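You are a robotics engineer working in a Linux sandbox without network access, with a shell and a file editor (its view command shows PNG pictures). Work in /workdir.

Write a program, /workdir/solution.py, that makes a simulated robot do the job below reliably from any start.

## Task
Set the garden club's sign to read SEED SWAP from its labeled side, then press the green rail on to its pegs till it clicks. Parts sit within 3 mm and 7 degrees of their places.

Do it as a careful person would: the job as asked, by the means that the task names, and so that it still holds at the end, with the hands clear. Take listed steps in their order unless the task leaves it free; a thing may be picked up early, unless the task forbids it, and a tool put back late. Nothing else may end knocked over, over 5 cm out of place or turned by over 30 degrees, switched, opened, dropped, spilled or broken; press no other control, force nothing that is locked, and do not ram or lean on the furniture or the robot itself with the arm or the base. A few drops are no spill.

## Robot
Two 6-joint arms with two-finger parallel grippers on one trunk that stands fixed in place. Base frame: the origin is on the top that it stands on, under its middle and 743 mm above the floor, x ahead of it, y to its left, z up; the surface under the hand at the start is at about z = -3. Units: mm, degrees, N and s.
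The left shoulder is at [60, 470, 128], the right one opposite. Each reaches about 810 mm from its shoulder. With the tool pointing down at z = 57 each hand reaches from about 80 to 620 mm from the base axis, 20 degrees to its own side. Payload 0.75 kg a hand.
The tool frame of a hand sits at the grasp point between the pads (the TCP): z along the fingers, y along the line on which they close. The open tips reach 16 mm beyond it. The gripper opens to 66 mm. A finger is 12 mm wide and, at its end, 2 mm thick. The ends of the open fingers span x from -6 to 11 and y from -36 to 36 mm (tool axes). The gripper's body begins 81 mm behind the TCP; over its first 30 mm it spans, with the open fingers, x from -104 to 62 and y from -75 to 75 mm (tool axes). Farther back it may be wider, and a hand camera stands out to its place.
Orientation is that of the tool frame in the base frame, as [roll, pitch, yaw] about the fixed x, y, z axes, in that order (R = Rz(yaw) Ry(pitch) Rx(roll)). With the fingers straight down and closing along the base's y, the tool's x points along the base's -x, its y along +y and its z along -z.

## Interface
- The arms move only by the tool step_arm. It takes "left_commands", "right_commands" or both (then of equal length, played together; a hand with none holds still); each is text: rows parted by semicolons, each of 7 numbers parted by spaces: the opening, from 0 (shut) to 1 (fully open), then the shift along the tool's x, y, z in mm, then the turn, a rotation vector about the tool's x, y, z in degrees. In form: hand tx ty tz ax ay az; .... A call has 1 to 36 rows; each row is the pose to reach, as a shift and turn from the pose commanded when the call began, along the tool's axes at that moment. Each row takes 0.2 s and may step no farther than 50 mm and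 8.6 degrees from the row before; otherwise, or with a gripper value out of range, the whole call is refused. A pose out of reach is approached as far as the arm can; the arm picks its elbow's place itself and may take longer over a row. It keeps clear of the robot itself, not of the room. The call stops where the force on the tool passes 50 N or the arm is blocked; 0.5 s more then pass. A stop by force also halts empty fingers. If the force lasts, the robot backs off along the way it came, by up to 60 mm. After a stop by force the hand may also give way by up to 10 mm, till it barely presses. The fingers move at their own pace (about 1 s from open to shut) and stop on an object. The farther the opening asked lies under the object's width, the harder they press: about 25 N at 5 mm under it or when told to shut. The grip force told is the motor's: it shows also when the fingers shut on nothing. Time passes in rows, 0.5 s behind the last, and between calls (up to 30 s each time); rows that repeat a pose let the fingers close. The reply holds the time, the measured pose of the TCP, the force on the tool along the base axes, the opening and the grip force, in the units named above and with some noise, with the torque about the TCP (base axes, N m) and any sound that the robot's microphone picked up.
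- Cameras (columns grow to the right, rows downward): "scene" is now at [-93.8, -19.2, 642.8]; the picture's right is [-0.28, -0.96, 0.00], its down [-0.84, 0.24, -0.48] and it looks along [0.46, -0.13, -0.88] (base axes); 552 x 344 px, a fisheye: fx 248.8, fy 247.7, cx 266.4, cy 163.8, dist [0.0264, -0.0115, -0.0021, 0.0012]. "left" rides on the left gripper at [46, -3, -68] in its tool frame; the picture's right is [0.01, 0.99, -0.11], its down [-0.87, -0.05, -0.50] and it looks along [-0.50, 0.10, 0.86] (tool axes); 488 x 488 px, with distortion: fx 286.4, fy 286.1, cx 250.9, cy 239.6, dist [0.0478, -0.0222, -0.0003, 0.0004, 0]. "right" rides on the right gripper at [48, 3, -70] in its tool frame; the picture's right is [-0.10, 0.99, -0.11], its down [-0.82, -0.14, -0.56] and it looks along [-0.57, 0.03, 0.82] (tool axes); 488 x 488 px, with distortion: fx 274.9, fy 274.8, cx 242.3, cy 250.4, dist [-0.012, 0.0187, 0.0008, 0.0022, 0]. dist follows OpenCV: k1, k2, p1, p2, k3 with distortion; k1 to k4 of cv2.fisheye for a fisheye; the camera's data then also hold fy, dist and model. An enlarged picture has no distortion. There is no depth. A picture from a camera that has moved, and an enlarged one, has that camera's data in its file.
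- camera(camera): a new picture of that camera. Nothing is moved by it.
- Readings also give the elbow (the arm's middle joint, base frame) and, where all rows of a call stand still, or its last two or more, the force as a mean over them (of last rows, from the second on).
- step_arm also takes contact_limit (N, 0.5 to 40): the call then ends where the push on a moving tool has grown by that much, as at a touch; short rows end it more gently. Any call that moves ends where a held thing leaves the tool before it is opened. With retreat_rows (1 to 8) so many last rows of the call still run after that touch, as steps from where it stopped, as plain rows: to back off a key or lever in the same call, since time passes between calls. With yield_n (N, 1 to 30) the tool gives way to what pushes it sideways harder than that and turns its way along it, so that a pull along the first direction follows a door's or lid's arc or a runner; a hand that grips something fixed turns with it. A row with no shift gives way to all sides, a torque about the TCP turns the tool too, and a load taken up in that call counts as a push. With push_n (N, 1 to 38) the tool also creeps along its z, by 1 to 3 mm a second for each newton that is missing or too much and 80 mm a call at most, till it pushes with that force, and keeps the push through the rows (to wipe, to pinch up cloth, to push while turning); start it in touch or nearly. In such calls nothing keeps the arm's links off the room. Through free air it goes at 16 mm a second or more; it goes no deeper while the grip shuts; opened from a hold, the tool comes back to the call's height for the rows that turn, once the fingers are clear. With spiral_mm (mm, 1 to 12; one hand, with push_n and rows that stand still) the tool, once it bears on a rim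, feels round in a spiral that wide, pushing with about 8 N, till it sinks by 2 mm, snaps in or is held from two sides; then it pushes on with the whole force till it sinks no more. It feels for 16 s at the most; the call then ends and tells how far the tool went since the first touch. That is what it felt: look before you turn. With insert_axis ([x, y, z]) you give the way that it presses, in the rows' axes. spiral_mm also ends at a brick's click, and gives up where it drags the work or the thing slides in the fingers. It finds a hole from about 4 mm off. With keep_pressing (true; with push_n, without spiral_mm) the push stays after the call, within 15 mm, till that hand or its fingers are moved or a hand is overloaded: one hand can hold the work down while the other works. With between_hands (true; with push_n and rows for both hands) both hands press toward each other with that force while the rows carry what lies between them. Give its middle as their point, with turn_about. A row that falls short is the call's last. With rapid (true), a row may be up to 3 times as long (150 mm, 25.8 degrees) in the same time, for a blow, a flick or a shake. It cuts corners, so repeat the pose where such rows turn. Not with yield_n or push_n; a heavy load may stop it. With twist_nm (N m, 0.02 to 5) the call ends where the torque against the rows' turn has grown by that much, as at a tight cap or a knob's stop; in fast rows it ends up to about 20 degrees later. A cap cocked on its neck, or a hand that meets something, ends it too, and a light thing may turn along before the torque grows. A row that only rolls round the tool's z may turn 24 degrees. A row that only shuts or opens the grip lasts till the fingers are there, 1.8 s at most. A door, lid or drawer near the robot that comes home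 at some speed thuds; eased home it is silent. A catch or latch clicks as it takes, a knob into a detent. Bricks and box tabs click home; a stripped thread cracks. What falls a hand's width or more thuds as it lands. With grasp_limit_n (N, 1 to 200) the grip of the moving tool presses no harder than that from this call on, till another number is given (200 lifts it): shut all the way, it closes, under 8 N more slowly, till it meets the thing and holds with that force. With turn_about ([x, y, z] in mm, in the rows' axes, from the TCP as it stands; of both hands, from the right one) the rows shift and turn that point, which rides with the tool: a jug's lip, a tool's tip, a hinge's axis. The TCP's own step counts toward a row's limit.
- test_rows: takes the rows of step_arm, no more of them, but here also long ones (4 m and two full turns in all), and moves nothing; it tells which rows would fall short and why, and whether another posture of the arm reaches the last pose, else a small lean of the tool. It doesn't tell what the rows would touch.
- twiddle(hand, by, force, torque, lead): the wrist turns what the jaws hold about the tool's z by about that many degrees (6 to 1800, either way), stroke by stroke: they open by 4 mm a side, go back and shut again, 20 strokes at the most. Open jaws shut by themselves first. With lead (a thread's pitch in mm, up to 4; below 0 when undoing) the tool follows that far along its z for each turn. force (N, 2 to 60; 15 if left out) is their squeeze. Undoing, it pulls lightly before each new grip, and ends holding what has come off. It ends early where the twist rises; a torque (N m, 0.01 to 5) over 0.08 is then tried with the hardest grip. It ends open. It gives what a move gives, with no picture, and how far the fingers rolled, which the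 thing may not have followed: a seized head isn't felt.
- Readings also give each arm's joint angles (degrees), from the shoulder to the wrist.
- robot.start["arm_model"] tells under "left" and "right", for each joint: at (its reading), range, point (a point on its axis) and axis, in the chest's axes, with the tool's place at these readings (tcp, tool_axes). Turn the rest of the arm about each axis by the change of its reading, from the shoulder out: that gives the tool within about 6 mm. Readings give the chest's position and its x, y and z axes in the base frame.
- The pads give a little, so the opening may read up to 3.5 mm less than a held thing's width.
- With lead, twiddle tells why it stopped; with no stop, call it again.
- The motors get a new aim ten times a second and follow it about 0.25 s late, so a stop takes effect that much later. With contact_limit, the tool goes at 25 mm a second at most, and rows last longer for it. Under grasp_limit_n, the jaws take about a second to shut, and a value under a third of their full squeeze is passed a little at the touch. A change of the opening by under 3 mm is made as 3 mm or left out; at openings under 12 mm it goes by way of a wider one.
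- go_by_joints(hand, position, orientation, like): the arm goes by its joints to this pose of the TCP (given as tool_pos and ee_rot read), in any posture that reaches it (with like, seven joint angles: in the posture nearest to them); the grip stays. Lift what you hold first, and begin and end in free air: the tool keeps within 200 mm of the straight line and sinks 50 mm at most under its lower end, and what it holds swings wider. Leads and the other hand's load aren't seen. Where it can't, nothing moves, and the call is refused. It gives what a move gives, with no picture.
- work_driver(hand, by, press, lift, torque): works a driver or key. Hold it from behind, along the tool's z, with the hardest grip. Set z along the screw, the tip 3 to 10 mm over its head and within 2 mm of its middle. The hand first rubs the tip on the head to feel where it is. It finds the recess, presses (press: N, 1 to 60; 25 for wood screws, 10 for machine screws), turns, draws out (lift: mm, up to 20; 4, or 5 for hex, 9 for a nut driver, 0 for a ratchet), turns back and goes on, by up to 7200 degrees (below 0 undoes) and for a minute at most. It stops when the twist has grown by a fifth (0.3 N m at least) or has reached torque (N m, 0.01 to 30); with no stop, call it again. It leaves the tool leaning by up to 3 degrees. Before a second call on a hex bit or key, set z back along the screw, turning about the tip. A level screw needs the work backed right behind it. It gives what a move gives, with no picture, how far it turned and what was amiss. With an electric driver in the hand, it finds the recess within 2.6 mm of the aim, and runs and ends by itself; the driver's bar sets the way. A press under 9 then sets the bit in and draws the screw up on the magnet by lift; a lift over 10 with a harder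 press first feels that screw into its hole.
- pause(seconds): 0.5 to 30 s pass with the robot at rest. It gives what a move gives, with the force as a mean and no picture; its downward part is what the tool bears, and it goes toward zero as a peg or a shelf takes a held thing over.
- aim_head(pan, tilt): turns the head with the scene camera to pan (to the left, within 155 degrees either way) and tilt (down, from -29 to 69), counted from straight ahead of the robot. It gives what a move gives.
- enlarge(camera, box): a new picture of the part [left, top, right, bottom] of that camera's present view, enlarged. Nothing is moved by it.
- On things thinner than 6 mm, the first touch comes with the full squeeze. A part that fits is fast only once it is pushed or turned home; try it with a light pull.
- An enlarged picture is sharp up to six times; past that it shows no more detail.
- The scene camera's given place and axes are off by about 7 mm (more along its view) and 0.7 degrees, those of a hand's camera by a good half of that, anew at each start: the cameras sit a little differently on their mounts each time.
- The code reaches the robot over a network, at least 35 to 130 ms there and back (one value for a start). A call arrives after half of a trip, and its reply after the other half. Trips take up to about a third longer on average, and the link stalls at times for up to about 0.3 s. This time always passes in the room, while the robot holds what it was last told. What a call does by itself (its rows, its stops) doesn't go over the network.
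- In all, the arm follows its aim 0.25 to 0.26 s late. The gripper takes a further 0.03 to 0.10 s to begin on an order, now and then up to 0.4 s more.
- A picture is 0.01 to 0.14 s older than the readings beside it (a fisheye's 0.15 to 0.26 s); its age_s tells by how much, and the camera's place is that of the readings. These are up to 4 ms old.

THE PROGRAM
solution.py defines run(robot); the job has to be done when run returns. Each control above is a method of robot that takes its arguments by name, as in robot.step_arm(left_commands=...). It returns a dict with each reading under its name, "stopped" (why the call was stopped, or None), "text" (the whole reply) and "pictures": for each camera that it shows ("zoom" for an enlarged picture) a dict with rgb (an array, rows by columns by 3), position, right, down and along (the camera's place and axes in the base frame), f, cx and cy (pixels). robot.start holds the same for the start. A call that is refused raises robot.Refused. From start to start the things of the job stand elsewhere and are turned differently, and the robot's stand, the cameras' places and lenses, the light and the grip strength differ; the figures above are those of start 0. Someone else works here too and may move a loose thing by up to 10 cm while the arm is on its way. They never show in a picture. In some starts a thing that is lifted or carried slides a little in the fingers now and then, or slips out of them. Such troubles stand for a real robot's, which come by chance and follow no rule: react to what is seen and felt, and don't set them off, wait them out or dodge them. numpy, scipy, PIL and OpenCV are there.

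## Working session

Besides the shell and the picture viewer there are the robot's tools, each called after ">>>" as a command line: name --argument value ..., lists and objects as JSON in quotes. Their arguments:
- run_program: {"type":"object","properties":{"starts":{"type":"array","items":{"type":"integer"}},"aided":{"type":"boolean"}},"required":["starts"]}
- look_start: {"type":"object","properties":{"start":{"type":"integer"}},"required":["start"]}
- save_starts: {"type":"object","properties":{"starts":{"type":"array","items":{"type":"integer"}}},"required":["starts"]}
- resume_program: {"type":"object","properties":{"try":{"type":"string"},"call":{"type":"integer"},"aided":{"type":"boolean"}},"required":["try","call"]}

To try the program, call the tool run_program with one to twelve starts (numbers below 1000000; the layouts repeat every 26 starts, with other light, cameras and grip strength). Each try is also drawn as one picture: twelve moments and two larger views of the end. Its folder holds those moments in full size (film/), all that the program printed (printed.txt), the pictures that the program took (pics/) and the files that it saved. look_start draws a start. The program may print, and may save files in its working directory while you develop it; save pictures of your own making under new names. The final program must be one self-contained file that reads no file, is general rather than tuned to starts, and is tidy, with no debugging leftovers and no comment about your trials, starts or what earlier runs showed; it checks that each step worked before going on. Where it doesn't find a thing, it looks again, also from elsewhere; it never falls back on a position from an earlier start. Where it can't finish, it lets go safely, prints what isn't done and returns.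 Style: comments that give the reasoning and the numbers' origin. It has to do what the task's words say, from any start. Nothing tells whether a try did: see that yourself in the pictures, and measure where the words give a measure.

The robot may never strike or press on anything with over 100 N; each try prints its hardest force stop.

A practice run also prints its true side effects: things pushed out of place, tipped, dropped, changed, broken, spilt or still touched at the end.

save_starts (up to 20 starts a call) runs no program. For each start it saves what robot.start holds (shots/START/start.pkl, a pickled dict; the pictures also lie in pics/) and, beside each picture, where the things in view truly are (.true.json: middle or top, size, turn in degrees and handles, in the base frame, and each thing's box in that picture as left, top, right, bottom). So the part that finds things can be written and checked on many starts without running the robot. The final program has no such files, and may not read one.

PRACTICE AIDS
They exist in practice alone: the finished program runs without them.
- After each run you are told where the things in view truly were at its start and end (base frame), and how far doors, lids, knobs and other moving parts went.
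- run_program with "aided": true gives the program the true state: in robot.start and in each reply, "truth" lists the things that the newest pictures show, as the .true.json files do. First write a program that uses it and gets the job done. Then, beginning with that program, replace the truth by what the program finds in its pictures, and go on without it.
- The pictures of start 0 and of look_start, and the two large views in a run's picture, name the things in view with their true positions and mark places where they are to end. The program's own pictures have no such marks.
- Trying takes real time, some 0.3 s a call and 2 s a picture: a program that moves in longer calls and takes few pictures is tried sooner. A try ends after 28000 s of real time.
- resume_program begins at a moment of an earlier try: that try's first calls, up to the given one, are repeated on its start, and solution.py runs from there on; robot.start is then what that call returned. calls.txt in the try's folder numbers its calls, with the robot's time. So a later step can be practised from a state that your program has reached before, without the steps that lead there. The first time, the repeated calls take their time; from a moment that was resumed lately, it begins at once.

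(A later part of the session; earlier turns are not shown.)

```bash
cd /workdir && cat src/20_vision.py src/45_look.py
```

```text
# --------------------------------------------------------- the scene's model
class Frame:
    """A pose that rides on a parent frame; it may carry a shape."""

    def __init__(self, local=None, parent=None):
        self.local = np.eye(4) if local is None else local
        self.parent = parent
        self.boxes = []      # (low corner, high corner, material)
        self.edges = np.zeros((0, 8))   # a point each mm: place, tangent, edge number, is a rim
        self.size = 1.0

    @property
    def world(self):
        return self.local if self.parent is None else self.parent.world @ self.local

    def rides_on(self, other):
        return self is other or (self.parent is not None and self.parent.rides_on(other))

    def attach(self, parent):
        """Changes the parent and keeps the pose."""
        self.local = self.world if parent is None else inv(parent.world) @ self.world
        self.parent = parent

    def point(self, *xyz):
        return apply(self.world, np.array(xyz, float) * self.size)

    def add_edge(self, a, b, rim=False):
        """A rim has something dark on its left, seen from the frame's +z."""
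        a, b = np.array(a, float), np.array(b, float)
        length = norm(b - a)
        margin = min(1.5, length / 2)     # corners are rounded and blurred
        steps = np.linspace(margin, length - margin, max(1, int(length - 2 * margin) + 1))
        tangent = (b - a) / length
        rest = np.tile([*tangent, len(self.edges), rim], (len(steps), 1))
        self.edges = np.vstack([self.edges, np.c_[a + steps[:, None] * tangent, rest]])

    def add_box(self, size, material, x=0.0, bottom=0.0):
        low = np.array([x - size[0] / 2, -size[1] / 2, bottom])
        high = np.array([x + size[0] / 2, size[1] / 2, size[2]])
        self.boxes.append((low, high, material))
        for corner in np.ndindex(2, 2, 2):
            for axis in range(3):
                if not corner[axis]:
                    a = np.where(corner, high, low)
                    self.add_edge(a, np.where(np.arange(3) == axis, high, a))

    def add_opening(self, outline, z):
        """A slot or hole in a top face; its outline runs anticlockwise."""
        for a, b in zip(outline, np.roll(outline, -1, axis=0)):
            self.add_edge([*a, z], [*b, z], rim=True)


class Rack(Frame):
    """The stand or a holder: a wooden bar with a row of slots."""

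    def __init__(self, is_stand):
        super().__init__()
        self.is_stand = is_stand
        self.name = "stand" if is_stand else "holder"
        self.dims = STAND if is_stand else HOLDER
        self.slots = STAND_SLOTS if is_stand else HOLDER_SLOTS
        self.floor = STAND_FLOOR if is_stand else HOLDER_FLOOR
        self.tiles = [None] * len(self.slots)
        self.add_box(self.dims, WOOD, bottom=STAND_FOOT if is_stand else FOOT)
        corners = np.array([[-1, -1], [1, -1], [1, 1], [-1, 1]]) * np.array(SLOT) / 2
        for x in self.slots:
            self.add_opening(corners + [x, 0], self.dims[2])
        if is_stand:
            for x in (-PEG_X, PEG_X):
                self.add_box(POST, WOOD, x, bottom=STAND[2])

    def seat(self, slot, turned=False):
        """Pose, in the rack's frame, of a tile that sits in this slot."""
        return pose(np.array([self.slots[slot], 0, self.floor]) * self.size, (0, 0, 180 * turned))

    def take(self, tile, slot, turned):
        self.tiles[slot] = tile
        tile.parent, tile.local = self, self.seat(slot, turned)
        tile.slot, tile.turned = slot, turned


class Tile(Frame):
    def __init__(self, size):
        super().__init__()
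        self.name, self.size, self.dims = "tile", size, TILE
        self.letter, self.slot, self.turned = None, None, False
        self.read = False     # whether its letter was seen since it was last moved
        self.home = None      # rack, slot and way round at the start
        self.add_box(TILE, IVORY)


class Rail(Frame):
    def __init__(self):
        super().__init__()
        self.name, self.dims = "rail", RAIL
        self.add_box(RAIL, GREEN, bottom=FOOT)
        angles = np.radians(np.arange(0, 360, 15))
        for x in (-PEG_X, PEG_X):
            self.add_opening(np.c_[np.cos(angles), np.sin(angles)] * HOLE_RADIUS + [x, 0], RAIL[2])


def cast(bodies, origin, rays):
    """What rays meet first: distance, material, and a number for that face."""
    reach = np.full(len(rays), np.inf)
    material = np.full(len(rays), TABLE)
    face = np.zeros(len(rays), int)
    count = 0
    for body in bodies:
        T = inv(body.world)
        start, way = apply(T, origin), rays @ T[:3, :3].T + 1e-12
        for low, high, kind in body.boxes:
            count += 3
            a, b = (low * body.size - start) / way, (high * body.size - start) / way
            entries = np.minimum(a, b)
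            entry = entries.max(1)
            hit = (entry < np.maximum(a, b).min(1)) & (entry > 0) & (entry < reach)
            reach[hit], material[hit], face[hit] = entry[hit], kind, count + entries.argmax(1)[hit]
    return reach, material, face


# ----------------------------------------------------------------- pictures
def camera_pose(picture):
    T = pose(picture["position"])
    axes = np.array([picture["right"], picture["down"], picture["along"]], float).T
    T[:3, :3] = Rotation.from_matrix(axes).as_matrix()
    return T


def tints(rgb):
    """Brightness, warmth and greenness as logarithms, so that differences
    between them depend neither on the light nor on the camera's colour cast.
    The 12 added keeps the grain of dark pixels from counting as colour."""
    r, g, b = np.moveaxis(np.log(rgb + 12.0), -1, 0)
    return (r + g + b) / 3, r - (g + b) / 2, g - (2 * r + b) / 3


def lookup(image, uv):
    """Bilinear values of an image at pixel positions of any shape."""
    flat = np.clip(uv, -1e4, 1e4).reshape(-1, 2).astype(np.float32)
    rows = np.resize(flat, (len(flat) // 1000 + 1, 1000, 2))     # remap takes 32767 a side at most
    out = cv2.remap(image, rows, None, cv2.INTER_LINEAR, borderMode=cv2.BORDER_REPLICATE)
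    return out.reshape(-1, *image.shape[2:])[:len(flat)].reshape(uv.shape[:-1] + image.shape[2:])


class View:
    """A picture without distortion, and the frame of its camera."""

    def __init__(self, picture, frame):
        self.frame = frame
        self.rgb = cv2.GaussianBlur(np.asarray(picture["rgb"], np.float32), (0, 0), 0.7)
        self.f, self.centre = picture["f"], np.array([picture["cx"], picture["cy"]])
        self.clear = np.zeros(self.rgb.shape[:2], np.float32)     # 0 where the robot hides things
        self.clear[3:-3, 3:-3] = 1

    @property
    def eye(self):
        return self.frame.world[:3, 3]

    def project(self, points):
        """Pixel positions and depths of points in the base frame."""
        c = apply(inv(self.frame.world), points)
        return c[..., :2] / np.maximum(c[..., 2:], 1e-3) * self.f + self.centre, c[..., 2]

    def rays(self, uv):
        d = np.c_[(uv - self.centre) / self.f, np.ones(len(uv))] @ self.frame.world[:3, :3].T
        return d / norm(d)[:, None]

    def on_level(self, uv, z):
        d = self.rays(uv)
        return self.eye + d * ((z - self.eye[2]) / np.minimum(d[:, 2], -1e-3))[:, None]

    def shows(self, uv):
        return lookup(self.clear, uv) > 0.99

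    def colours(self, points):
        return lookup(self.rgb, self.project(points)[0])

    def maps(self):
        """How surely each pixel is wood and green, from 0 to 1. The grey top
        is the least coloured large area, so it tells the colour cast."""
        _, warm, green = tints(cv2.GaussianBlur(self.rgb, (0, 0), 1.0))
        seen = self.clear > 0
        seen &= green < np.percentile(green[seen], 50) + 0.25
        grey = seen & (warm < np.percentile(warm[seen], 25) + 0.04)
        warm0 = np.clip(np.median(warm[grey]), -0.15, 0.15)
        green0 = np.clip(np.median(green[grey]), -0.1, 0.1)
        return np.clip((warm - warm0 - 0.1) / 0.12, 0, 1), np.clip((green - green0 - 0.12) / 0.12, 0, 1)


# --------------------------------------------------- fitting model to picture
class Matches:
    """Points on the model's edges that a view should show, and where the
    picture has an edge of the right kind within `reach` pixels of each."""

    def __init__(self, view, bodies, reach):
        self.view, self.bodies = view, bodies
        self.owner = np.concatenate([np.full(len(b.edges), i) for i, b in enumerate(bodies)])
        self.local = np.vstack([b.edges[:, :3] * b.size for b in bodies])
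        tangent = np.vstack([b.edges[:, 3:6] @ b.world[:3, :3].T for b in bodies])
        edge, rim = np.vstack([b.edges[:, 6:] for b in bodies]).T
        points = self.points()
        uv, depth = view.project(points)
        along = view.project(points + tangent)[0] - uv
        # One point every 4 pixels; an edge seen end-on is of no use.
        step = np.minimum(norm(along), 4.0)
        keep = np.diff(np.floor(np.cumsum(step) / 4.0), prepend=0) > 0
        keep &= (depth > 15) & (step > 0.1) & view.shows(uv)
        k = np.flatnonzero(keep)
        rays = points[k] - view.eye
        k = k[cast(bodies, view.eye, rays / norm(rays)[:, None])[0] > norm(rays) - 0.3]
        self.owner, self.local, uv, rim = self.owner[k], self.local[k], uv[k], rim[k] > 0
        self.edge = edge[k]
        along = along[k] / norm(along[k])[:, None]
        self.normal = np.c_[along[:, 1], -along[:, 0]]

        # What lies on either side, right at the edge and 3 pixels off.
        sides = [cast(bodies, view.eye, view.rays(uv + d * self.normal)) for d in (-3, -0.2, 0.2, 3)]
        before, after = sides[1][1], np.where(rim, DARK, sides[2][1])
        crease = before == after
        plain = (sides[0][1] == sides[1][1]) & (sides[3][1] == sides[2][1])
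        alone = (sides[0][2] == sides[1][2]) & (sides[3][2] == sides[2][2])
        usable = np.where(crease, alone & (reach <= 6), plain)
        for d in (-reach, reach):
            usable &= view.shows(uv + d * self.normal)
        self.outline = usable & ~crease
        self.trust = np.where(alone, 1.0, 0.5)     # a sliver of another face blurs the edge
        offset, strength = self._search(uv, along, before, after, reach)
        self.found = usable & (strength > 0)
        self.uv = uv + offset[:, None] * self.normal

    def _search(self, uv, along, before, after, reach):
        d = np.arange(-reach - 4, reach + 5)
        line = uv[:, None] + d[None, :, None] * self.normal[:, None]
        rgb = sum(lookup(self.view.rgb, line + t * along[:, None]) for t in (-1.5, 0, 1.5)) / 3
        slope = norm(rgb[:, 4:-2] - rgb[:, 2:-4]) / 2
        light, warm, green = (t[:, 6:-2] - t[:, 2:-6] for t in tints(rgb))

        def towards(material):
            return ((after == material) * 1.0 - (before == material))[:, None]

        # The change of tint across the edge, in units of the least change that counts.
        change = np.abs(light) / 0.05
        change = np.where(towards(WOOD) != 0, towards(WOOD) * warm / 0.08, change)
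        # Light from the wood can tint a tile like wood, so there a step in brightness counts too, but less.
        change = np.where(towards(WOOD) * towards(IVORY) != 0, np.maximum(change, np.minimum(np.abs(light) / 0.08, 1.2)), change)
        change = np.where(towards(GREEN) != 0, towards(GREEN) * green / 0.08, change)
        change = np.where(towards(DARK) != 0, -light / 0.12, change)
        left, mid, right = slope[:, :-2], slope[:, 1:-1], slope[:, 2:]
        score = ((mid >= left) & (mid > right) & (mid > 2) & (change > 1)) * np.sqrt(mid) * np.minimum(change, 3)
        score = score * (1 - 0.4 * (d[4:-4] / reach) ** 2)
        best = (np.arange(len(uv)), score.argmax(1))
        between = 0.5 * (left - right)[best] / np.minimum((left - 2 * mid + right)[best], -1e-6)
        return d[4:-4][best[1]] + np.clip(between, -0.5, 0.5), score[best]

    def points(self):
        T = np.array([b.world for b in self.bodies])[self.owner]
        return np.einsum("nij,nj->ni", T[:, :3, :3], self.local) + T[:, :3, 3]

    def misses(self):
        return np.sum((self.uv - self.view.project(self.points())[0]) * self.normal, 1)

    def slopes(self, frames):
        """Pixels across each edge per mm and degree of each frame's own motion."""
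        points, view = self.points(), self.view
        c = apply(inv(view.frame.world), points)
        pull = np.c_[self.normal, -np.sum(self.normal * c[:, :2], 1) / c[:, 2]] * (view.f / c[:, 2:])
        pull = pull @ view.frame.world[:3, :3].T
        blocks = []
        for frame in frames:
            moves = np.array([b.rides_on(frame) * 1.0 - view.frame.rides_on(frame) for b in self.bodies])
            T = frame.world
            g = pull @ T[:3, :3] * moves[self.owner, None]
            blocks += [g, np.radians(np.cross(apply(inv(T), points), g))]
        return np.hstack(blocks)


class Fit:
    """Moves frames till the model's edges lie on those of the pictures.
    `free` gives for each frame how far it may be off, in mm and degrees along
    and about its own axes."""

    def __init__(self, views, bodies, free, reaches=(12, 6, 3, 3)):
        self.frames = list(free)
        self.views, self.bodies = views, bodies
        start = [frame.local for frame in self.frames]
        self.spread = np.concatenate([free[frame] for frame in self.frames]).astype(float)
        x = np.zeros(len(self.spread))       # in units of the spreads
        for reach in reaches:
            self.matches = [Matches(view, bodies, reach) for view in views]
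            for tolerance in (reach / 2, reach / 3, reach / 5, reach / 5):
                self.information, pull = np.eye(len(x)), -x
                for m in self.matches:
                    miss, J = m.misses(), m.slopes(self.frames) * self.spread
                    # Wrong matches lose their weight. Neighbouring points err
                    # alike, so each counts as good to a pixel only.
                    weight = m.found * m.trust / (1 + (miss / (1.5 * tolerance)) ** 2) ** 2 / max(1.0, tolerance) ** 2
                    self.information = self.information + J.T @ (J * weight[:, None])
                    pull = pull + J.T @ (weight * miss)
                x = x + np.linalg.solve(self.information, pull)
                for frame, T, step in zip(self.frames, start, (x * self.spread).reshape(-1, 6)):
                    frame.local = T @ pose(step[:3], step[3:])
        # Short edges are the only ones that tell the place along a row, so
        # no edge counts for more than 5 points, however long it is.
        self.expected, self.met = np.zeros(len(bodies)), np.zeros(len(bodies))
        for m in self.matches:
            _, edge = np.unique(m.edge * len(bodies) + m.owner, return_inverse=True)
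            share = m.outline * np.minimum(1, 5 / np.maximum(1, np.bincount(edge, m.outline)))[edge]
            np.add.at(self.expected, m.owner, share)
            np.add.at(self.met, m.owner, share * (m.found & (np.abs(m.misses()) < 1.5)))

    def support(self, *bodies):
        """Share and number of these bodies' outline points that lie on an edge."""
        k = [self.bodies.index(b) for b in bodies or self.bodies]
        return self.met[k].sum() / max(1.0, self.expected[k].sum()), self.met[k].sum()

    def doubt(self, frame):
        """Standard deviations left in a frame's pose."""
        k = 6 * self.frames.index(frame)
        return (np.sqrt(np.diag(np.linalg.inv(self.information))) * self.spread)[k:k + 6]


def best_fit(views, bodies, free, reaches, frame, guesses, judged):
    """Fits from one guess of a frame's pose after another, till the judged bodies
    match well. Moves nothing: returns how well they matched at best (0 to 1),
    that Fit, and the poses that it found."""
    known = {f: f.local for f in free}
    best = (-1,)
    for guess in guesses:
        frame.local = guess
        fit = Fit(views, bodies, free, reaches)
        share, count = fit.support(*judged)
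        best = max(best, (share * min(1, count / 5), fit, {f: f.local for f in free}), key=lambda result: result[0])
        for f in free:
            f.local = known[f]
        if best[0] > 0.85:
            break
    return best


def swing_to_match(view, bodies, span):
    """The turn of the camera, within `span` degrees about each axis, with which
    the model's wood and green best cover the picture's. Areas, unlike edges,
    can't be mistaken for their neighbours, so this comes before a Fit."""
    cell = 6
    margin = int(np.tan(np.radians(span)) * view.f * 1.3 / cell) + 1
    size = np.array(view.clear.shape[::-1]) // cell
    clear = cv2.resize(view.clear, size, interpolation=cv2.INTER_AREA) > 0.5
    seen = [clear * (2 * cv2.resize(m, size, interpolation=cv2.INTER_AREA) - 1) for m in view.maps()]
    seen = cv2.GaussianBlur(np.dstack(seen).astype(np.float32), (0, 0), 0.8)
    seen[[0, -1]], seen[:, [0, -1]] = 0, 0
    grid = np.stack(np.meshgrid(*(np.arange(-margin, n + margin, 1.5) for n in size)), -1).reshape(-1, 2)
    rays = view.rays((grid + 0.5) * cell)
    material = cast(bodies, view.eye, rays)[1]
    chosen = (material == WOOD) | (material == GREEN)
    rays, channel = rays[chosen] @ view.frame.world[:3, :3], (material[chosen] == GREEN) * 1
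    best = np.zeros(3)
    if not len(rays):
        return best
    for half, steps in ((span, 9), (span / 4, 5)):
        turns = best + np.array(list(np.ndindex(steps, steps, steps))) * (2 * half / (steps - 1)) - half
        c = rays @ Rotation.from_rotvec(turns, degrees=True).as_matrix()
        uv = (c[..., :2] / np.maximum(c[..., 2:], 0.05) * view.f + view.centre) / cell - 0.5
        score = lookup(seen, uv)[:, np.arange(len(rays)), channel].sum(1)
        best = turns[np.argmax(score - 0.01 * abs(score.max()) * (norm(turns) / span) ** 2)]
    return best


# -------------------------------------------------- looking with a hand camera
# How far a held thing may shift from one picture to the next, and how far when
# it has slid. The pads leave it free only in the plane between them.
IN_HAND = [1.0, 0.3, 1.0, 0.5, 2.0, 0.5]
SLID = [5.0, 0.3, 5.0, 0.5, 6.0, 0.5]


def slid_poses(thing):
    """Guesses for a held thing: shifted between the pads, and turned about them."""
    slides = sorted(product((0, -5, 5), (0, 5, -5, 10), (0, -6, 6, -14, 14)), key=norm)
    return [pose(PAD + [x, 0, z], (0, turn, 0)) @ pose(-PAD) @ thing.local for x, z, turn in slides]


def look(world, arm, anchor, zoom=None, after_travel=False, loose=None):
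    """Finds the hand's true pose against one thing, the anchor, and that of a
    tile in the hand; returns the Fit. `zoom` gives points to enlarge in a
    second picture, `loose` more things whose poses are to be found."""
    loose = {**({arm.held: IN_HAND} if arm.held in world.tiles else {}), **(loose or {})}
    views = [arm.view()] + ([] if zoom is None else [arm.view(np.array(zoom))])
    # The other things help, but are known only to the scene camera's 2 mm; tiles have play in their slots.
    free = {body: sliding(2, 0.5) for body in world.bars if body is not anchor}
    free.update({tile: [0.3, 0.3, 0, 0.5, 0, 1] for tile in world.tiles if tile.parent in world.racks})
    free.update({**loose, arm.hand: [8, 8, 8, 3, 3, 3] if after_travel else [3, 3, 3, 0.7, 0.7, 0.7]})
    turns, shifts, reaches = [arm.pose], [(0, 0), (-4, 0), (4, 0)], (12, 6, 3, 3)
    if after_travel:
        turns.append(arm.eye.world @ pose(turn=swing_to_match(views[0], world.bodies, 8)) @ inv(arm.eye.local))
        # One edge is easily taken for the next, so there are more guesses along the row and in height.
        shifts = [(0, 0), (-7, 0), (7, 0), (0, -10), (0, 10), (-14, 0), (14, 0), (0, -20), (0, 20), (-21, 0), (21, 0)]
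        reaches = (20, 10, 5, 3, 3)
    guesses = [pose(anchor.world[:3, 0] * along + UP * up) @ T for (along, up), T in product(shifts, turns)]
    share, fit, found = best_fit(views, world.bodies, free, reaches, arm.hand, guesses, world.family(anchor))
    if share < 0.55:
        raise Trouble(f"the {arm.name} hand's camera doesn't find the {anchor.name} where it was")
    arm.seen_at(found[arm.hand])
    held = arm.held
    if held in world.tiles and fit.support(held)[0] < 0.6:      # it has slid, if another pose matches far better
        share, _, slid = best_fit(views, world.bodies, {held: SLID}, reaches, held, slid_poses(held), [held])
        dbg('SLID?', fit.support(held), share, twist(inv(held.local) @ slid[held]))
        if share > 0.85:
            found.update(slid)
    for body in loose:
        body.local = found[body]
    return fit
```

```bash
cd /workdir && cat src/30_world.py src/50_plan.py src/55_stock.py; cat dev/mk.sh dev/sum.sh; ls dev
```

```text
# ------------------------------------------- the table, by the scene camera
class Trouble(Exception):
    """A step did not work; the message says which."""


TOP_Z = -3.0     # the model's table top. Hands find their true height over it in their own pictures.
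AREA = ((40, 640), (-580, 580))     # the top in front of the robot, in x and y


def enlarged(robot, name, lens, points, margin):
    """An undistorted picture round points given in the camera's frame."""
    radius = norm(points[:, :2]) + 1e-9
    angle = np.minimum(np.arctan2(radius, points[:, 2]), 1.4)
    reach = angle if lens.get("model") == "fisheye" else np.tan(angle)
    uv = points[:, :2] * (reach / radius)[:, None] * lens["f"] + [lens["cx"], lens["cy"]]
    size = np.array(lens["rgb"].shape[1::-1])
    low = np.clip(uv.min(0) - margin, 0, size - 60)
    high = np.clip(uv.max(0) + margin, low + 60, size)
    return robot.enlarge(camera=name, box=[int(v) for v in (*low, *high)])["pictures"]["zoom"]


def corners(*bodies):
    return np.array([body.point(*np.where(corner, high, low))
                     for body in bodies for low, high, _ in body.boxes for corner in np.ndindex(2, 2, 2)])


def sliding(mm, degrees):
    """The freedom of a thing that stays flat on what it stands on."""
    return [mm, mm, 0, 0, 0, degrees]


class World:
    """Where the stand, the holders, the tiles and the rail are."""

    def __init__(self, robot):
        self.robot = robot
        self.lens = robot.start["pictures"]["scene"]
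        self.eye = Frame()
        self.stand, self.holders, self.rail = Rack(True), [Rack(False), Rack(False)], Rail()
        self.racks = [self.stand] + self.holders
        self.tiles = []
        for holder in self.holders:
            for slot in range(len(holder.slots)):
                self.tiles.append(Tile(1.0))
                holder.take(self.tiles[-1], slot, False)
        self.head, self.surveyed = None, False

    @property
    def bodies(self):
        """All parts but the tiles that are neither in a slot nor in a hand."""
        return self.racks + [self.rail] + [tile for tile in self.tiles if tile.parent is not None]

    @property
    def bars(self):
        """The long parts that lie on the top."""
        return [body for body in [self.rail] + self.racks if body.parent is None]

    @property
    def scale(self):
        return self.stand.size

    def family(self, body):
        return [b for b in self.bodies if b.rides_on(body)]

    def picture(self, points, margin=8):
        return enlarged(self.robot, "scene", self.lens, apply(inv(self.eye.world), points), margin)

    def overview(self):
        (near, far), (right, left) = AREA
        middle = (near + far) / 2
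        return View(self.picture(np.array([[near, 0, 0], [far, 0, 0], [middle, right, 0], [middle, left, 0]]), 0), self.eye)

    def close_view(self, body):
        return View(self.picture(corners(*self.family(body))), self.eye)

    def find_bar(self, view, body, known):
        """Puts a body where a bar of its colour and size shows best, apart from
        the known bodies. Returns the length that it has there."""
        cell = 4.0
        xs, ys = (np.arange(low, high, cell) for low, high in AREA)
        grid = np.stack(np.meshgrid(xs, ys, [TOP_Z + body.dims[2] / 2], indexing="ij"), -1)[:, :, 0]
        uv = view.project(grid)[0]
        taken = cast(known, view.eye, view.rays(uv.reshape(-1, 2)))[1].reshape(grid.shape[:2]) != TABLE
        plan = (lookup(view.maps()[body is self.rail], uv) * view.shows(uv) * ~taken).astype(np.float32)
        length, width = body.dims[0] * body.size, body.dims[1] * body.size + 8     # a side face shows too
        span = np.arange(-62, 63) * cell
        best = (-np.inf,)
        for yaw in np.radians(np.arange(-180, 0, 2)):
            along = np.abs(span[:, None] * np.cos(yaw) + span * np.sin(yaw)) - length / 2
            across = np.abs(span * np.cos(yaw) - span[:, None] * np.sin(yaw)) - width / 2
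            outside = np.maximum(along, across)
            kernel = ((outside <= 0) - 0.5 * ((outside > 0) & (outside < 12))) / np.sum(outside <= 0)
            score = cv2.filter2D(plan, -1, kernel.astype(np.float32), borderType=cv2.BORDER_CONSTANT)
            best = max(best, (score.max(), yaw, score.argmax()))
        found = pose([*grid.reshape(-1, 3)[best[2], :2], TOP_Z], (0, 0, np.degrees(best[1])))
        # Both ends look alike: keep the way round that is nearer the last known one.
        if found[:3, 0] @ body.world[:3, 0] < 0:
            found = found @ pose(turn=(0, 0, 180))
        body.parent, body.local = None, found
        spots = apply(inv(found), grid[plan > 0.5])
        spots = spots[(np.abs(spots[:, 1]) < width / 2) & (np.abs(spots[:, 0]) < 0.6 * length), 0]
        if len(spots) < 20:
            return length
        ends = np.percentile(spots, [2, 98])
        if body is self.rail and np.ptp(ends) > 0.8 * length:
            body.local = found @ pose([ends.mean(), 0, 0])
        return np.ptp(ends) / 0.96

    def rescale(self, factor):
        """Enlarges all parts alike, each about its own place."""
        for body in self.bodies:
            body.size *= factor
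            if body.parent is not None:
                body.local[:3, 3] *= factor

    def fit_with_camera(self, views, spread, reaches):
        """Fits all parts together with the camera's tilt and distance. A picture
        can't tell a nearer camera from larger parts, so the camera's given
        place is kept and the difference goes into the parts' scale."""
        place = self.eye.world[:3, 3]
        rig = Frame(pose([250, 0, TOP_Z]))
        self.eye.attach(rig)
        free = {rig: [0, 0, 20, 0.5, 0.5, 0]}
        free.update({body: sliding(spread, spread / 3) for body in self.bars})
        fit = Fit(views, self.bodies, free, reaches)
        self.eye.attach(None)
        seen_from = self.eye.local[:3, 3].copy()
        factor = (place[2] - TOP_Z) / (seen_from[2] - TOP_Z)
        self.rescale(factor)
        for frame in self.bars + [self.eye]:
            frame.local[:3, 3] = place + (frame.local[:3, 3] - seen_from) * factor
        return fit

    def find_all(self, view):
        """The rail comes first, as its length gives the size of the rest."""
        known = []
        for body in self.bars:
            body.local = pose(turn=(0, 0, -90))      # its -y side towards the robot
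            length = self.find_bar(view, body, known)
            if body is self.rail:
                self.rescale(np.clip(length / RAIL[0], 0.9, 1.1) / self.scale)
            known += self.family(body)

    def find_moved(self, view):
        """A part keeps its last place unless it shows better where its colour is."""
        for body in self.bars:
            last = body.local
            self.find_bar(view, body, [other for other in self.bodies if not other.rides_on(body)])
            guesses = [last] + [body.local @ pose([0, y, 0]) for y in (0, -12, 12)]     # tiles hide its far half
            body.local = best_fit([view], self.bodies, {body: sliding(10, 3)}, (10, 6, 4, 3),
                                  body, guesses, self.family(body))[2][body]

    def survey(self):
        """Finds the parts that lie on the top, if need be with the head turned
        otherwise, and returns a close view of each. The hands have to be away."""
        for head in ((0, 60), (10, 54), (-10, 66)):
            if head != self.head:
                self.robot.aim_head(pan=head[0], tilt=head[1])
                self.head, self.eye.local = head, camera_pose(self.robot.camera(camera="scene")["pictures"]["scene"])
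            view = self.overview()
            (self.find_moved if self.surveyed else self.find_all)(view)
            self.fit_with_camera([view], 10, (10, 6, 4, 3))
            views = {body: self.close_view(body) for body in self.bars}
            fit = self.fit_with_camera(list(views.values()), 4, (10, 6, 3, 3))
            missing = [body.name for body in self.bars if fit.support(body)[0] < 0.6]
            if not missing:
                self.surveyed = True
                return views
        raise Trouble("the scene camera doesn't find the " + " and the ".join(missing))


# ------------------------------------------------------- which tile goes when
GRIP_DEPTH = 10.0      # pads' middle under a tile's top: the fingers cover its upper 27 mm
CLEAR_Z = 120.0        # what is carried passes 25 mm over the pegs
LEANS = {0: 0.0, 12: 0.05, -12: 0.6, 22: 2.2}     # lean of the hand in the tile's plane, and its cost

Place = namedtuple("Place", "rack slot")
# A side is +1 or -1: where along the rack's x the hand's camera is.
Move = namedtuple("Move", "arm lean source source_side target target_side")


def grip_pose(place, side, lean):
    """The tool's pose while it holds, by its faces, a tile that sits in a place."""
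    rack, slot = place
    grip = pose([0, 0, TILE[2] * rack.size - GRIP_DEPTH]) @ pointing_down(90 - 90 * side, lean) @ pose(-PAD)
    return rack.world @ rack.seat(slot) @ grip


def carrying_height(rack):
    """How far a tile has to rise from its seat to pass over everything."""
    return CLEAR_Z - TOP_Z - rack.floor * rack.size


def sees_foot(arm, lean):
    """Whether the hand's camera, as it sits, shows the slot's end ahead of a held tile."""
    end = apply(inv(pointing_down(0, lean) @ pose(-PAD) @ arm.eye.local), [TILE[0] / 2 + 5, 0, GRIP_DEPTH - TILE[2]])
    return end[1] / end[2] * arm.lens["f"] + arm.lens["cy"] > 5


class Planner:
    """Neither arm reaches everywhere, nor with its hand both ways round, so
    a tile may have to be put down in a free slot and be taken anew. A state
    tells for each tile its place's number and whether it faces backwards."""

    def __init__(self, world, arms):
        self.tiles = [tile for tile in world.tiles if tile.parent in world.racks]
        self.places = [Place(rack, slot) for rack in world.racks for slot in range(len(rack.slots))]
        self.moves = [[] for _ in self.places]      # from each place: target, whether it turns the tile, cost, move
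        for arm, (lean, cost) in product(arms, LEANS.items()):
            cost += 0 if sees_foot(arm, lean) else 3
            grips = [(k, side) for (k, place), side in product(enumerate(self.places), (1, -1))
                     if all(arm.reaches(raised(grip_pose(place, side, lean), z)) for z in (carrying_height(place.rack), 0))]
            for (a, side_a), (b, side_b) in product(grips, grips):
                move = Move(arm, lean, self.places[a], side_a, self.places[b], side_b)
                half_turn = side_a * side_b * (move.source.rack.world[:3, 0] @ move.target.rack.world[:3, 0]) < 0
                self.moves[a].append((b, side_a != side_b, 1 + cost + 0.05 * half_turn, move))
        # Least cost between any two positions of one tile, were all slots free.
        self.distance = np.full((len(self.places), 2) * 2, 1e3)
        for a, turned in np.ndindex(self.distance.shape[:2]):
            for b, turns, cost, _ in self.moves[a] + [(a, False, 0, None)]:
                self.distance[a, turned, b, turned ^ turns] = min(cost, self.distance[a, turned, b, turned ^ turns])
        for k, turned in np.ndindex(self.distance.shape[:2]):
            self.distance = np.minimum(self.distance, self.distance[..., k, turned, None, None] + self.distance[k, turned])
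        # Tiles of one letter may go to either of its slots; spare ones end where they began.
        self.groups = [([i for i, tile in enumerate(self.tiles) if tile.letter == letter],
                        tuple((slot, 0) for slot in range(len(TEXT)) if TEXT[slot] == letter)) for letter in sorted(set(TEXT))]
        self.groups += [([i], ((self.places.index(tile.home[:2]), int(tile.home[2])),))
                        for i, tile in enumerate(self.tiles) if tile.letter not in set(TEXT)]

    def plan(self, width=250):
        """The cheapest moves that a beam search finds."""
        @lru_cache(None)
        def left_for(positions, goals):
            return min(sum(float(self.distance[p + g]) for p, g in zip(chosen, goals))
                       for chosen in permutations(positions, len(goals)))

        def left(state, groups):
            return sum(left_for(tuple(state[i] for i in members), goals) for members, goals in groups)

        start = tuple((self.places.index((tile.parent, tile.slot)), int(tile.turned)) for tile in self.tiles)
        beam = [(0.0, left(start, self.groups), start, [])]
        for _ in range(30):
            found = {}
            for spent, to_go, state, moves in beam:
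                if to_go < 0.5:
                    return moves
                for group in self.groups:
                    others = to_go - left(state, [group])
                    for i in group[0]:
                        for after, cost, move in self.steps(state, i):
                            if spent + cost < found.get(after, (np.inf,))[0]:
                                found[after] = (spent + cost, others + left(after, [group]), after, moves + [move])
            beam = sorted(found.values(), key=lambda entry: entry[0] + 1.2 * entry[1])[:width]
        raise Trouble("the arms can't bring every tile to its slot")

    def steps(self, state, i):
        source, turned = state[i]
        taken = {place for place, _ in state} - {source}
        for target, turns, cost, move in self.moves[source]:
            if target not in taken:
                # Within a word, a neighbour on the camera's side hides the slot's end.
                beside = target + move.target_side
                hidden = target < len(TEXT) and beside in taken and beside // 4 == target // 4
                yield state[:i] + ((target, turned ^ turns),) + state[i + 1:], cost + 0.4 * hidden, move


# ------------------------------------------------------- which tile is where
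def make_room(arms, arm=None):
    """Parks all arms but this one."""
    for other in arms:
        if other is not arm:
            other.park()


def slot_is_filled(view, rack, slot):
    """A tile hides the wood behind its slot; wood is warmer than ivory by 0.4 or more."""
    def warmth(y, z):
        points = [rack.point(rack.slots[slot] + x, y, rack.dims[2] + z) for x in range(-12, 13, 2)]
        return np.median(tints(view.colours(np.array(points)))[1])

    front = np.sign(apply(inv(rack.world), view.eye)[1])
    dbg('warmth', rack.name, slot, round(float(warmth(16 * front, 0) - warmth(0, 20)), 2), rack.tiles[slot] is not None)
    return warmth(16 * front, 0) - warmth(0, 20) > 0.18


def note_letters(world, views):
    """Names the tiles whose letters show, and turns their frames to match."""
    for tile in world.tiles:
        if views and tile.parent in world.racks:
            match, letter, back = max(((*read_face(view, world.bodies, tile, back), back)
                                       for view in views for back in (False, True)), key=lambda reading: reading[0])
            if match > 0.7:      # letters match by over 0.9, blank faces by under 0.2
                tile.letter, tile.read = letter, True
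                tile.parent.take(tile, tile.slot, tile.turned != back)


def take_stock(world, arms):
    """Checks the model against the scene camera's pictures, and returns these."""
    make_room(arms)
    views = world.survey()
    filled = {(rack, slot): slot_is_filled(views[rack], rack, slot)
              for rack in world.racks for slot in range(len(rack.slots))}
    for rack, slot in filled:
        tile = rack.tiles[slot]
        if tile and not filled[rack, slot]:
            rack.tiles[slot], tile.parent, tile.read = None, None, False
    strays = [tile for tile in world.tiles if tile.parent is None]
    for rack, slot in filled:
        if filled[rack, slot] and not rack.tiles[slot] and strays:
            rack.take(strays.pop(), slot, False)
    note_letters(world, views.values())
    return views


def look_from_behind(world, arms, rack, x):
    """Pictures of the side of a rack that is turned away from the scene camera."""
    away = np.sign(rack.world[0, 1])
    nearest = sorted(arms, key=lambda arm: -arm.side * rack.point(x, 0, 0)[1])
    for (distance, lean), arm in product(((86, 25), (60, 20), (30, 15), (0, 10)), nearest):
        goal = pose(rack.point(x, away * distance, 195)) @ pointing_down(yaw_of(rack.world) + 90 * away, lean)
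        if arm.reaches(goal):
            make_room(arms, arm)
            arm.opening = OPEN
            arm.swing(goal)
            row = [rack.point(x + dx, 0, z) for dx in (-135, 135) for z in (20, 80)]
            return look(world, arm, rack, row, after_travel=True).views
    return []


def read_letters(world, arms):
    """Reads the tiles that face away, if need be from more than one place."""
    for rack, shift in product(world.racks, (0, 30, -30, 60)):
        unread = [rack.slots[tile.slot] for tile in rack.tiles if tile and not tile.read]
        if unread:
            middle = np.sign(unread[0]) * 96 * rack.is_stand      # of a word, or of the holder
            note_letters(world, look_from_behind(world, arms, rack, middle + shift))
    letters = [tile.letter for tile in world.tiles if tile.parent is not None]
    missing = sorted({letter for letter in TEXT if letters.count(letter) < TEXT.count(letter)})
    if missing:
        raise Trouble("no tile was found for " + ", ".join(missing))


def find_label(world, arms, view):
    """Turns the stand's frame so that its -y side is the labeled one."""
    stand = world.stand
    for x in (None, -50, 50):
        views = [view] if x is None else look_from_behind(world, arms, stand, x)
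        for seen, back in product(views, (False, True)):
            if (label_greenness(seen, world.bodies, stand, back) or 0) > 0.12:     # half of a label's
                stand.local = stand.local @ pose(turn=(0, 0, 180 * back))
                return
    raise Trouble("the stand's label wasn't found")


#!/bin/bash
# mk.sh [experiment.py] : practice build with logging hooks
cd /workdir; cat src/[0-8]*.py ${1:-src/90_run.py} dev/hooks.py > solution.py; [ -f dev/hooks2.py ] && cat dev/hooks2.py >> solution.py; python3 -c "import ast;ast.parse(open('solution.py').read())"
#!/bin/bash
cd /workdir/runs
for r in $1_start*; do f=$r/printed.txt; echo "== $r moves $(grep -c '] MOVE' $f) low $(grep -c '] low' $f) missed $(grep -c MISSED $f) press $(grep -c '] press' $f)"; grep -E "CRASH|FAIL|STOP|>>|Trying|Not done|TRUTH|The sign|not seen|SLID" $f | cut -c1-${2:-170} | head -${3:-10}; done
an1.py
an2.py
an3.py
ba.py
explore_lib.py
hooks.py
hooks2.py
jr.py
mk.sh
mont.py
plot.py
rep.py
sum.sh
t1.py
t10.py
t11.py
t12.py
t13.py
t14.py
t15.py
t16.py
t2.py
t3.py
t4.py
t5.py
t6.py
t7.py
t8.py
t9.py
vt.py
x1.py
x2.py
x3.py
x4.py
```

```bash
cd /workdir && cat dev/hooks.py dev/hooks2.py; dev/sum.sh 014 200 14
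```

```text
# ---- development hooks (not part of the final program)
import pickle as _pk, copy as _cp, time as _tm, traceback as _tb
np.set_printoptions(precision=2, suppress=True, linewidth=200)
_LOG = []; _N = [0, 0]; _TR = {}
def _draw(m, z=1.5):
    im=cv2.resize(m.view.rgb[...,::-1].clip(0,255).astype(np.uint8),None,fx=z,fy=z,interpolation=cv2.INTER_CUBIC)
    cs,_=cv2.findContours((cv2.resize(m.view.clear,None,fx=z,fy=z)>0.5).astype(np.uint8),cv2.RETR_LIST,cv2.CHAIN_APPROX_SIMPLE); cv2.drawContours(im,cs,-1,(255,128,0),1)
    uv=m.view.project(m.points())[0]; e=m.misses()
    for p,f,o,x in zip(uv,m.found,m.outline,e):
        if not (o or f): continue
        c=((0,255,0) if abs(x)<0.6 else (0,255,255) if abs(x)<1.5 else (255,0,255)) if f else (0,0,255)
        cv2.circle(im,tuple(int(round(k)) for k in np.clip(((p+.5)*z-.5)*16,-1e6,1e6)),14,c,-1,cv2.LINE_AA,4)
    return im
_view_init = View.__init__
def _vi(self, picture, frame):
    _view_init(self, picture, frame); self.picture = picture; self.call = _N[0]
View.__init__ = _vi
def _state(f, frames):
    return dict(cls=type(f).__name__, local=f.local.copy(), size=f.size, parent=None if f.parent is None else frames.index(f.parent), stand=getattr(f,'is_stand',None))
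_fit_init = Fit.__init__
def _fi(self, views, bodies, free, *a, **k):
    _fit_init(self, views, bodies, free, *a, **k)
    frames = list(bodies)
    for f in list(bodies) + [v.frame for v in views] + list(free):
        while f is not None:
            if f not in frames: frames.append(f)
            f = f.parent
    _LOG.append(('fit', _N[0], dict(frames=[_state(f, frames) for f in frames], n=len(bodies), free={frames.index(f): v for f, v in free.items()},
        views=[(v.call, frames.index(v.frame), np.packbits(v.clear > 0)) for v in views], support=self.support())))
    self._ims = [(m.view.call, _draw(m)) for m in self.matches]
    for c, im in self._ims: cv2.imwrite(f'fit_{c:03d}.jpg', im, [1, 85])
Fit.__init__ = _fi
class _Robot:
    def __init__(s, r): s._r = r; s.start = r.start; s.Refused = r.Refused
    def __getattr__(s, n):
        def call(**k):
            r = getattr(s._r, n)(**k); _N[0] += 1
            keep = dict(r); keep['pictures'] = {c: dict(p, rgb=cv2.imencode('.png', p['rgb'])[1]) for c, p in r.get('pictures', {}).items()}
            _LOG.append((n, _N[0], k, keep))
            for t in r.get('truth', []): _TR[t['name']] = t
            if r.get('stopped'): print('  [%d] STOPPED' % _N[0], r['stopped'])
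            for l in r['text'].split('\n'):
                if n in ('step_arm', 'pause', 'go_by_joints') and not l.startswith(('time', 'left_', 'right_', 'chest', 'head', 'left joints', 'right joints')): print('  [%d] >>' % _N[0], l)
            return r
        return call
def dbg(*a): print('[%d]' % _N[0], *[' '.join(str(x).split()).replace('[ ','[').replace('. ',' ').replace(' ]',']') for x in a])
_run = run
def run(robot):
    _LOG.append(('start', 0, {}, robot.start)); t0 = _tm.process_time()
    try: _run(_Robot(robot))
    except Exception as e: print('CRASH', repr(e), [(f.name, f.lineno) for f in _tb.extract_tb(e.__traceback__)])
    finally:
        _pk.dump(_LOG, open('log.pkl', 'wb')); print('cpu %.0f s' % (_tm.process_time() - t0) + ' ' * 2500 + '.')
_look = look
def look(world, arm, anchor, *a, **k):
    T0 = arm.pose; L = {b: b.local for b in list(k.get('loose') or {}) + ([arm.held] if arm.held else [])}; n = len(_LOG)
    try: fit = _look(world, arm, anchor, *a, **k)
    except Trouble as e:
        dbg('LOOK FAILED', e, [round(float(e[2]['support'][0]), 2) for e in _LOG[n:] if e[0] == 'fit']); raise
    _LOG.append(('look', -_N[0], dict(arm=arm.name, angles=arm.angles.copy(), before=T0, after=arm.pose, anchor=world.bodies.index(anchor))))
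    for c, im in fit._ims: cv2.imwrite(f'fit_{c:03d}.jpg', im, [1, 85])
    dbg('    look', arm.name[0], gap(T0, arm.pose).round(1), '%.2f %d' % fit.support(*world.family(anchor)), 'x%d' % sum(e[0] == 'fit' for e in _LOG[n:]),
        *['%s %.2f %d' % (twist(inv(L[b]) @ b.local).round(1), *fit.support(b)) for b in L])
    return fit
# truth watch: report things that move on their own
_LAST = {}
_getattr = _Robot.__getattr__
def _ga(s, n):
    f = _getattr(s, n)
    def call(**k):
        r = f(**k)
        for t in r.get('truth', []):
            if 'tile' in t['name'] and t['tilt'] > 8 and _N[0] > _LAST.get('tilt', 0) + 30: _LAST['tilt'] = _N[0]; dbg('TRUTH TILTED', t['name'], t['centre'], t['tilt'])
            if 'tile' in t['name'] or (t['name'] == 'top rail' and t['centre'][2] > 14): continue
            key = t['name'] + (str(t['centre'][1] > 0) if 'holder' in t['name'] else '')
            v = np.array([*t['centre'], t['yaw']])
            if key in _LAST and np.abs(v - _LAST[key]).max() > 4: dbg('TRUTH MOVED', key, _LAST[key], v); _LAST[key] = v
            _LAST.setdefault(key, v)
        return r
    return call
_Robot.__getattr__ = _ga
== 014_start10 moves 9 low 25 missed 1 press 179
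  [540] >> heard: snap
Trying to press the rail home: the rail doesn't lie on both posts
Trying to press the rail home: no click was heard
Trying to press the rail home: no click was heard
Trying to press the rail home: no click was heard
  [811] STOPPED stopped in row 3 (left hand): the force on the tool passed its limit at 56 N (the readings are from after the stop); the commanded pose is now the measured one
  [811] >> stops so far: 1, the hardest at 56 N
  [811] >> stopped in row 3 (left hand): the force on the tool passed its limit at 56 N (the readings are from after the stop); the commanded pose is now the measured one
Trying to press the rail home: the left arm was stopped: stopped in row 3 (left hand): the force on the tool passed its limit at 56 N (the readings are from after the stop); the commanded pose is now 
  [812] >> stops so far: 1, the hardest at 56 N
  [813] >> stops so far: 1, the hardest at 56 N
  [814] >> stops so far: 1, the hardest at 56 N
  [819] >> stops so far: 1, the hardest at 56 N
  [820] >> stops so far: 1, the hardest at 56 N
== 014_start11 moves 8 low 38 missed 6 press 237
  [516] >> heard: snap
Trying to press the rail home: the rail doesn't lie on both posts
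Trying to press the rail home: no click was heard
Trying to press the rail home: no click was heard
  [750] STOPPED stopped in row 3 (left hand): the force on the tool passed its limit at 56 N (the readings are from after the stop); the commanded pose is now the measured one
  [750] >> stops so far: 1, the hardest at 56 N
  [750] >> stopped in row 3 (left hand): the force on the tool passed its limit at 56 N (the readings are from after the stop); the commanded pose is now the measured one
Trying to press the rail home: the left arm was stopped: stopped in row 3 (left hand): the force on the tool passed its limit at 56 N (the readings are from after the stop); the commanded pose is now 
  [751] >> stops so far: 1, the hardest at 56 N
  [752] >> stops so far: 1, the hardest at 56 N
  [753] >> stops so far: 1, the hardest at 56 N
  [758] >> stops so far: 1, the hardest at 56 N
  [759] >> stops so far: 1, the hardest at 56 N
  [761] >> stops so far: 1, the hardest at 56 N
== 014_start12 moves 4 low 80 missed 26 press 0
Trying to set the tiles: a tile didn't settle in its slot
Trying to set the tiles: a tile didn't settle in its slot
[275] TRUTH MOVED letter holderTrue [263 188 4 -88.] [268 184 4 -89.]
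[302] TRUTH MOVED letter holderTrue [268 184 4 -89.] [274 179 4 -89.]
[323] TRUTH MOVED letter holderTrue [274 179 4 -89.] [280 173 4 -90.]
Trying to set the tiles: a tile doesn't go into its slot
[434] TRUTH MOVED letter holderTrue [280 173 4 -90.] [286 171 4 -91.]
Trying to set the tiles: a tile doesn't go into its slot
[439] TRUTH TILTED letter d tile [279.0, 522.0, 217.0] 9
[477] TRUTH TILTED letter w tile [277.0, 295.0, 35.0] 9
[477] TRUTH MOVED letter holderTrue [286 171 4 -91.] [282 180 4 -90.]
[479] LOOK FAILED the left hand's camera doesn't find the holder where it was [0.66, 0.66, 0.6]
Trying to set the tiles: the left hand's camera doesn't find the holder where it was
[480] TRUTH MOVED letter holderTrue [282 180 4 -90.] [276 190 4 -89.]
== 014_start6 moves 8 low 23 missed 1 press 12
[326] TRUTH MOVED top rail [495 0 3 -125.] [501 -4 3 -126.]
  [390] >> heard: snap
The sign reads SEED SWAP and the rail has clicked home.
== 014_start7 moves 11 low 88 missed 17 press 157
Trying to set the tiles: a tile doesn't go into its slot
[480] TRUTH TILTED letter p tile [287.0, -497.0, 234.0] 12
  [769] STOPPED stopped in row 3 (right hand): the force on the tool passed its limit at 54 N (the readings are from after the stop); the commanded pose is now the measured one
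  [769] >> stops so far: 1, the hardest at 54 N
  [769] >> stopped in row 3 (right hand): the force on the tool passed its limit at 54 N (the readings are from after the stop); the commanded pose is now the measured one
Trying to press the rail home: the right arm was stopped: stopped in row 3 (right hand): the force on the tool passed its limit at 54 N (the readings are from after the stop); the commanded pose is no
  [770] >> stops so far: 1, the hardest at 54 N
  [771] >> stops so far: 1, the hardest at 54 N
  [772] >> stops so far: 1, the hardest at 54 N
  [777] >> stops so far: 1, the hardest at 54 N
  [778] >> stops so far: 1, the hardest at 54 N
  [780] >> stops so far: 1, the hardest at 54 N
  [782] >> stops so far: 1, the hardest at 54 N
  [783] >> stops so far: 1, the hardest at 54 N
== 014_start9 moves 12 low 22 missed 0 press 0
Trying to put the rail on: a place is out of the left arm's reach
Trying to put the rail on: a place is out of the left arm's reach
Trying to put the rail on: a place is out of the left arm's reach
Trying to put the rail on: a place is out of the left arm's reach
Trying to put the rail on: a place is out of the left arm's reach
Trying to put the rail on: a place is out of the left arm's reach
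Trying to let go: a place is out of the left arm's reach
Not done: put the rail on, press the rail home
```

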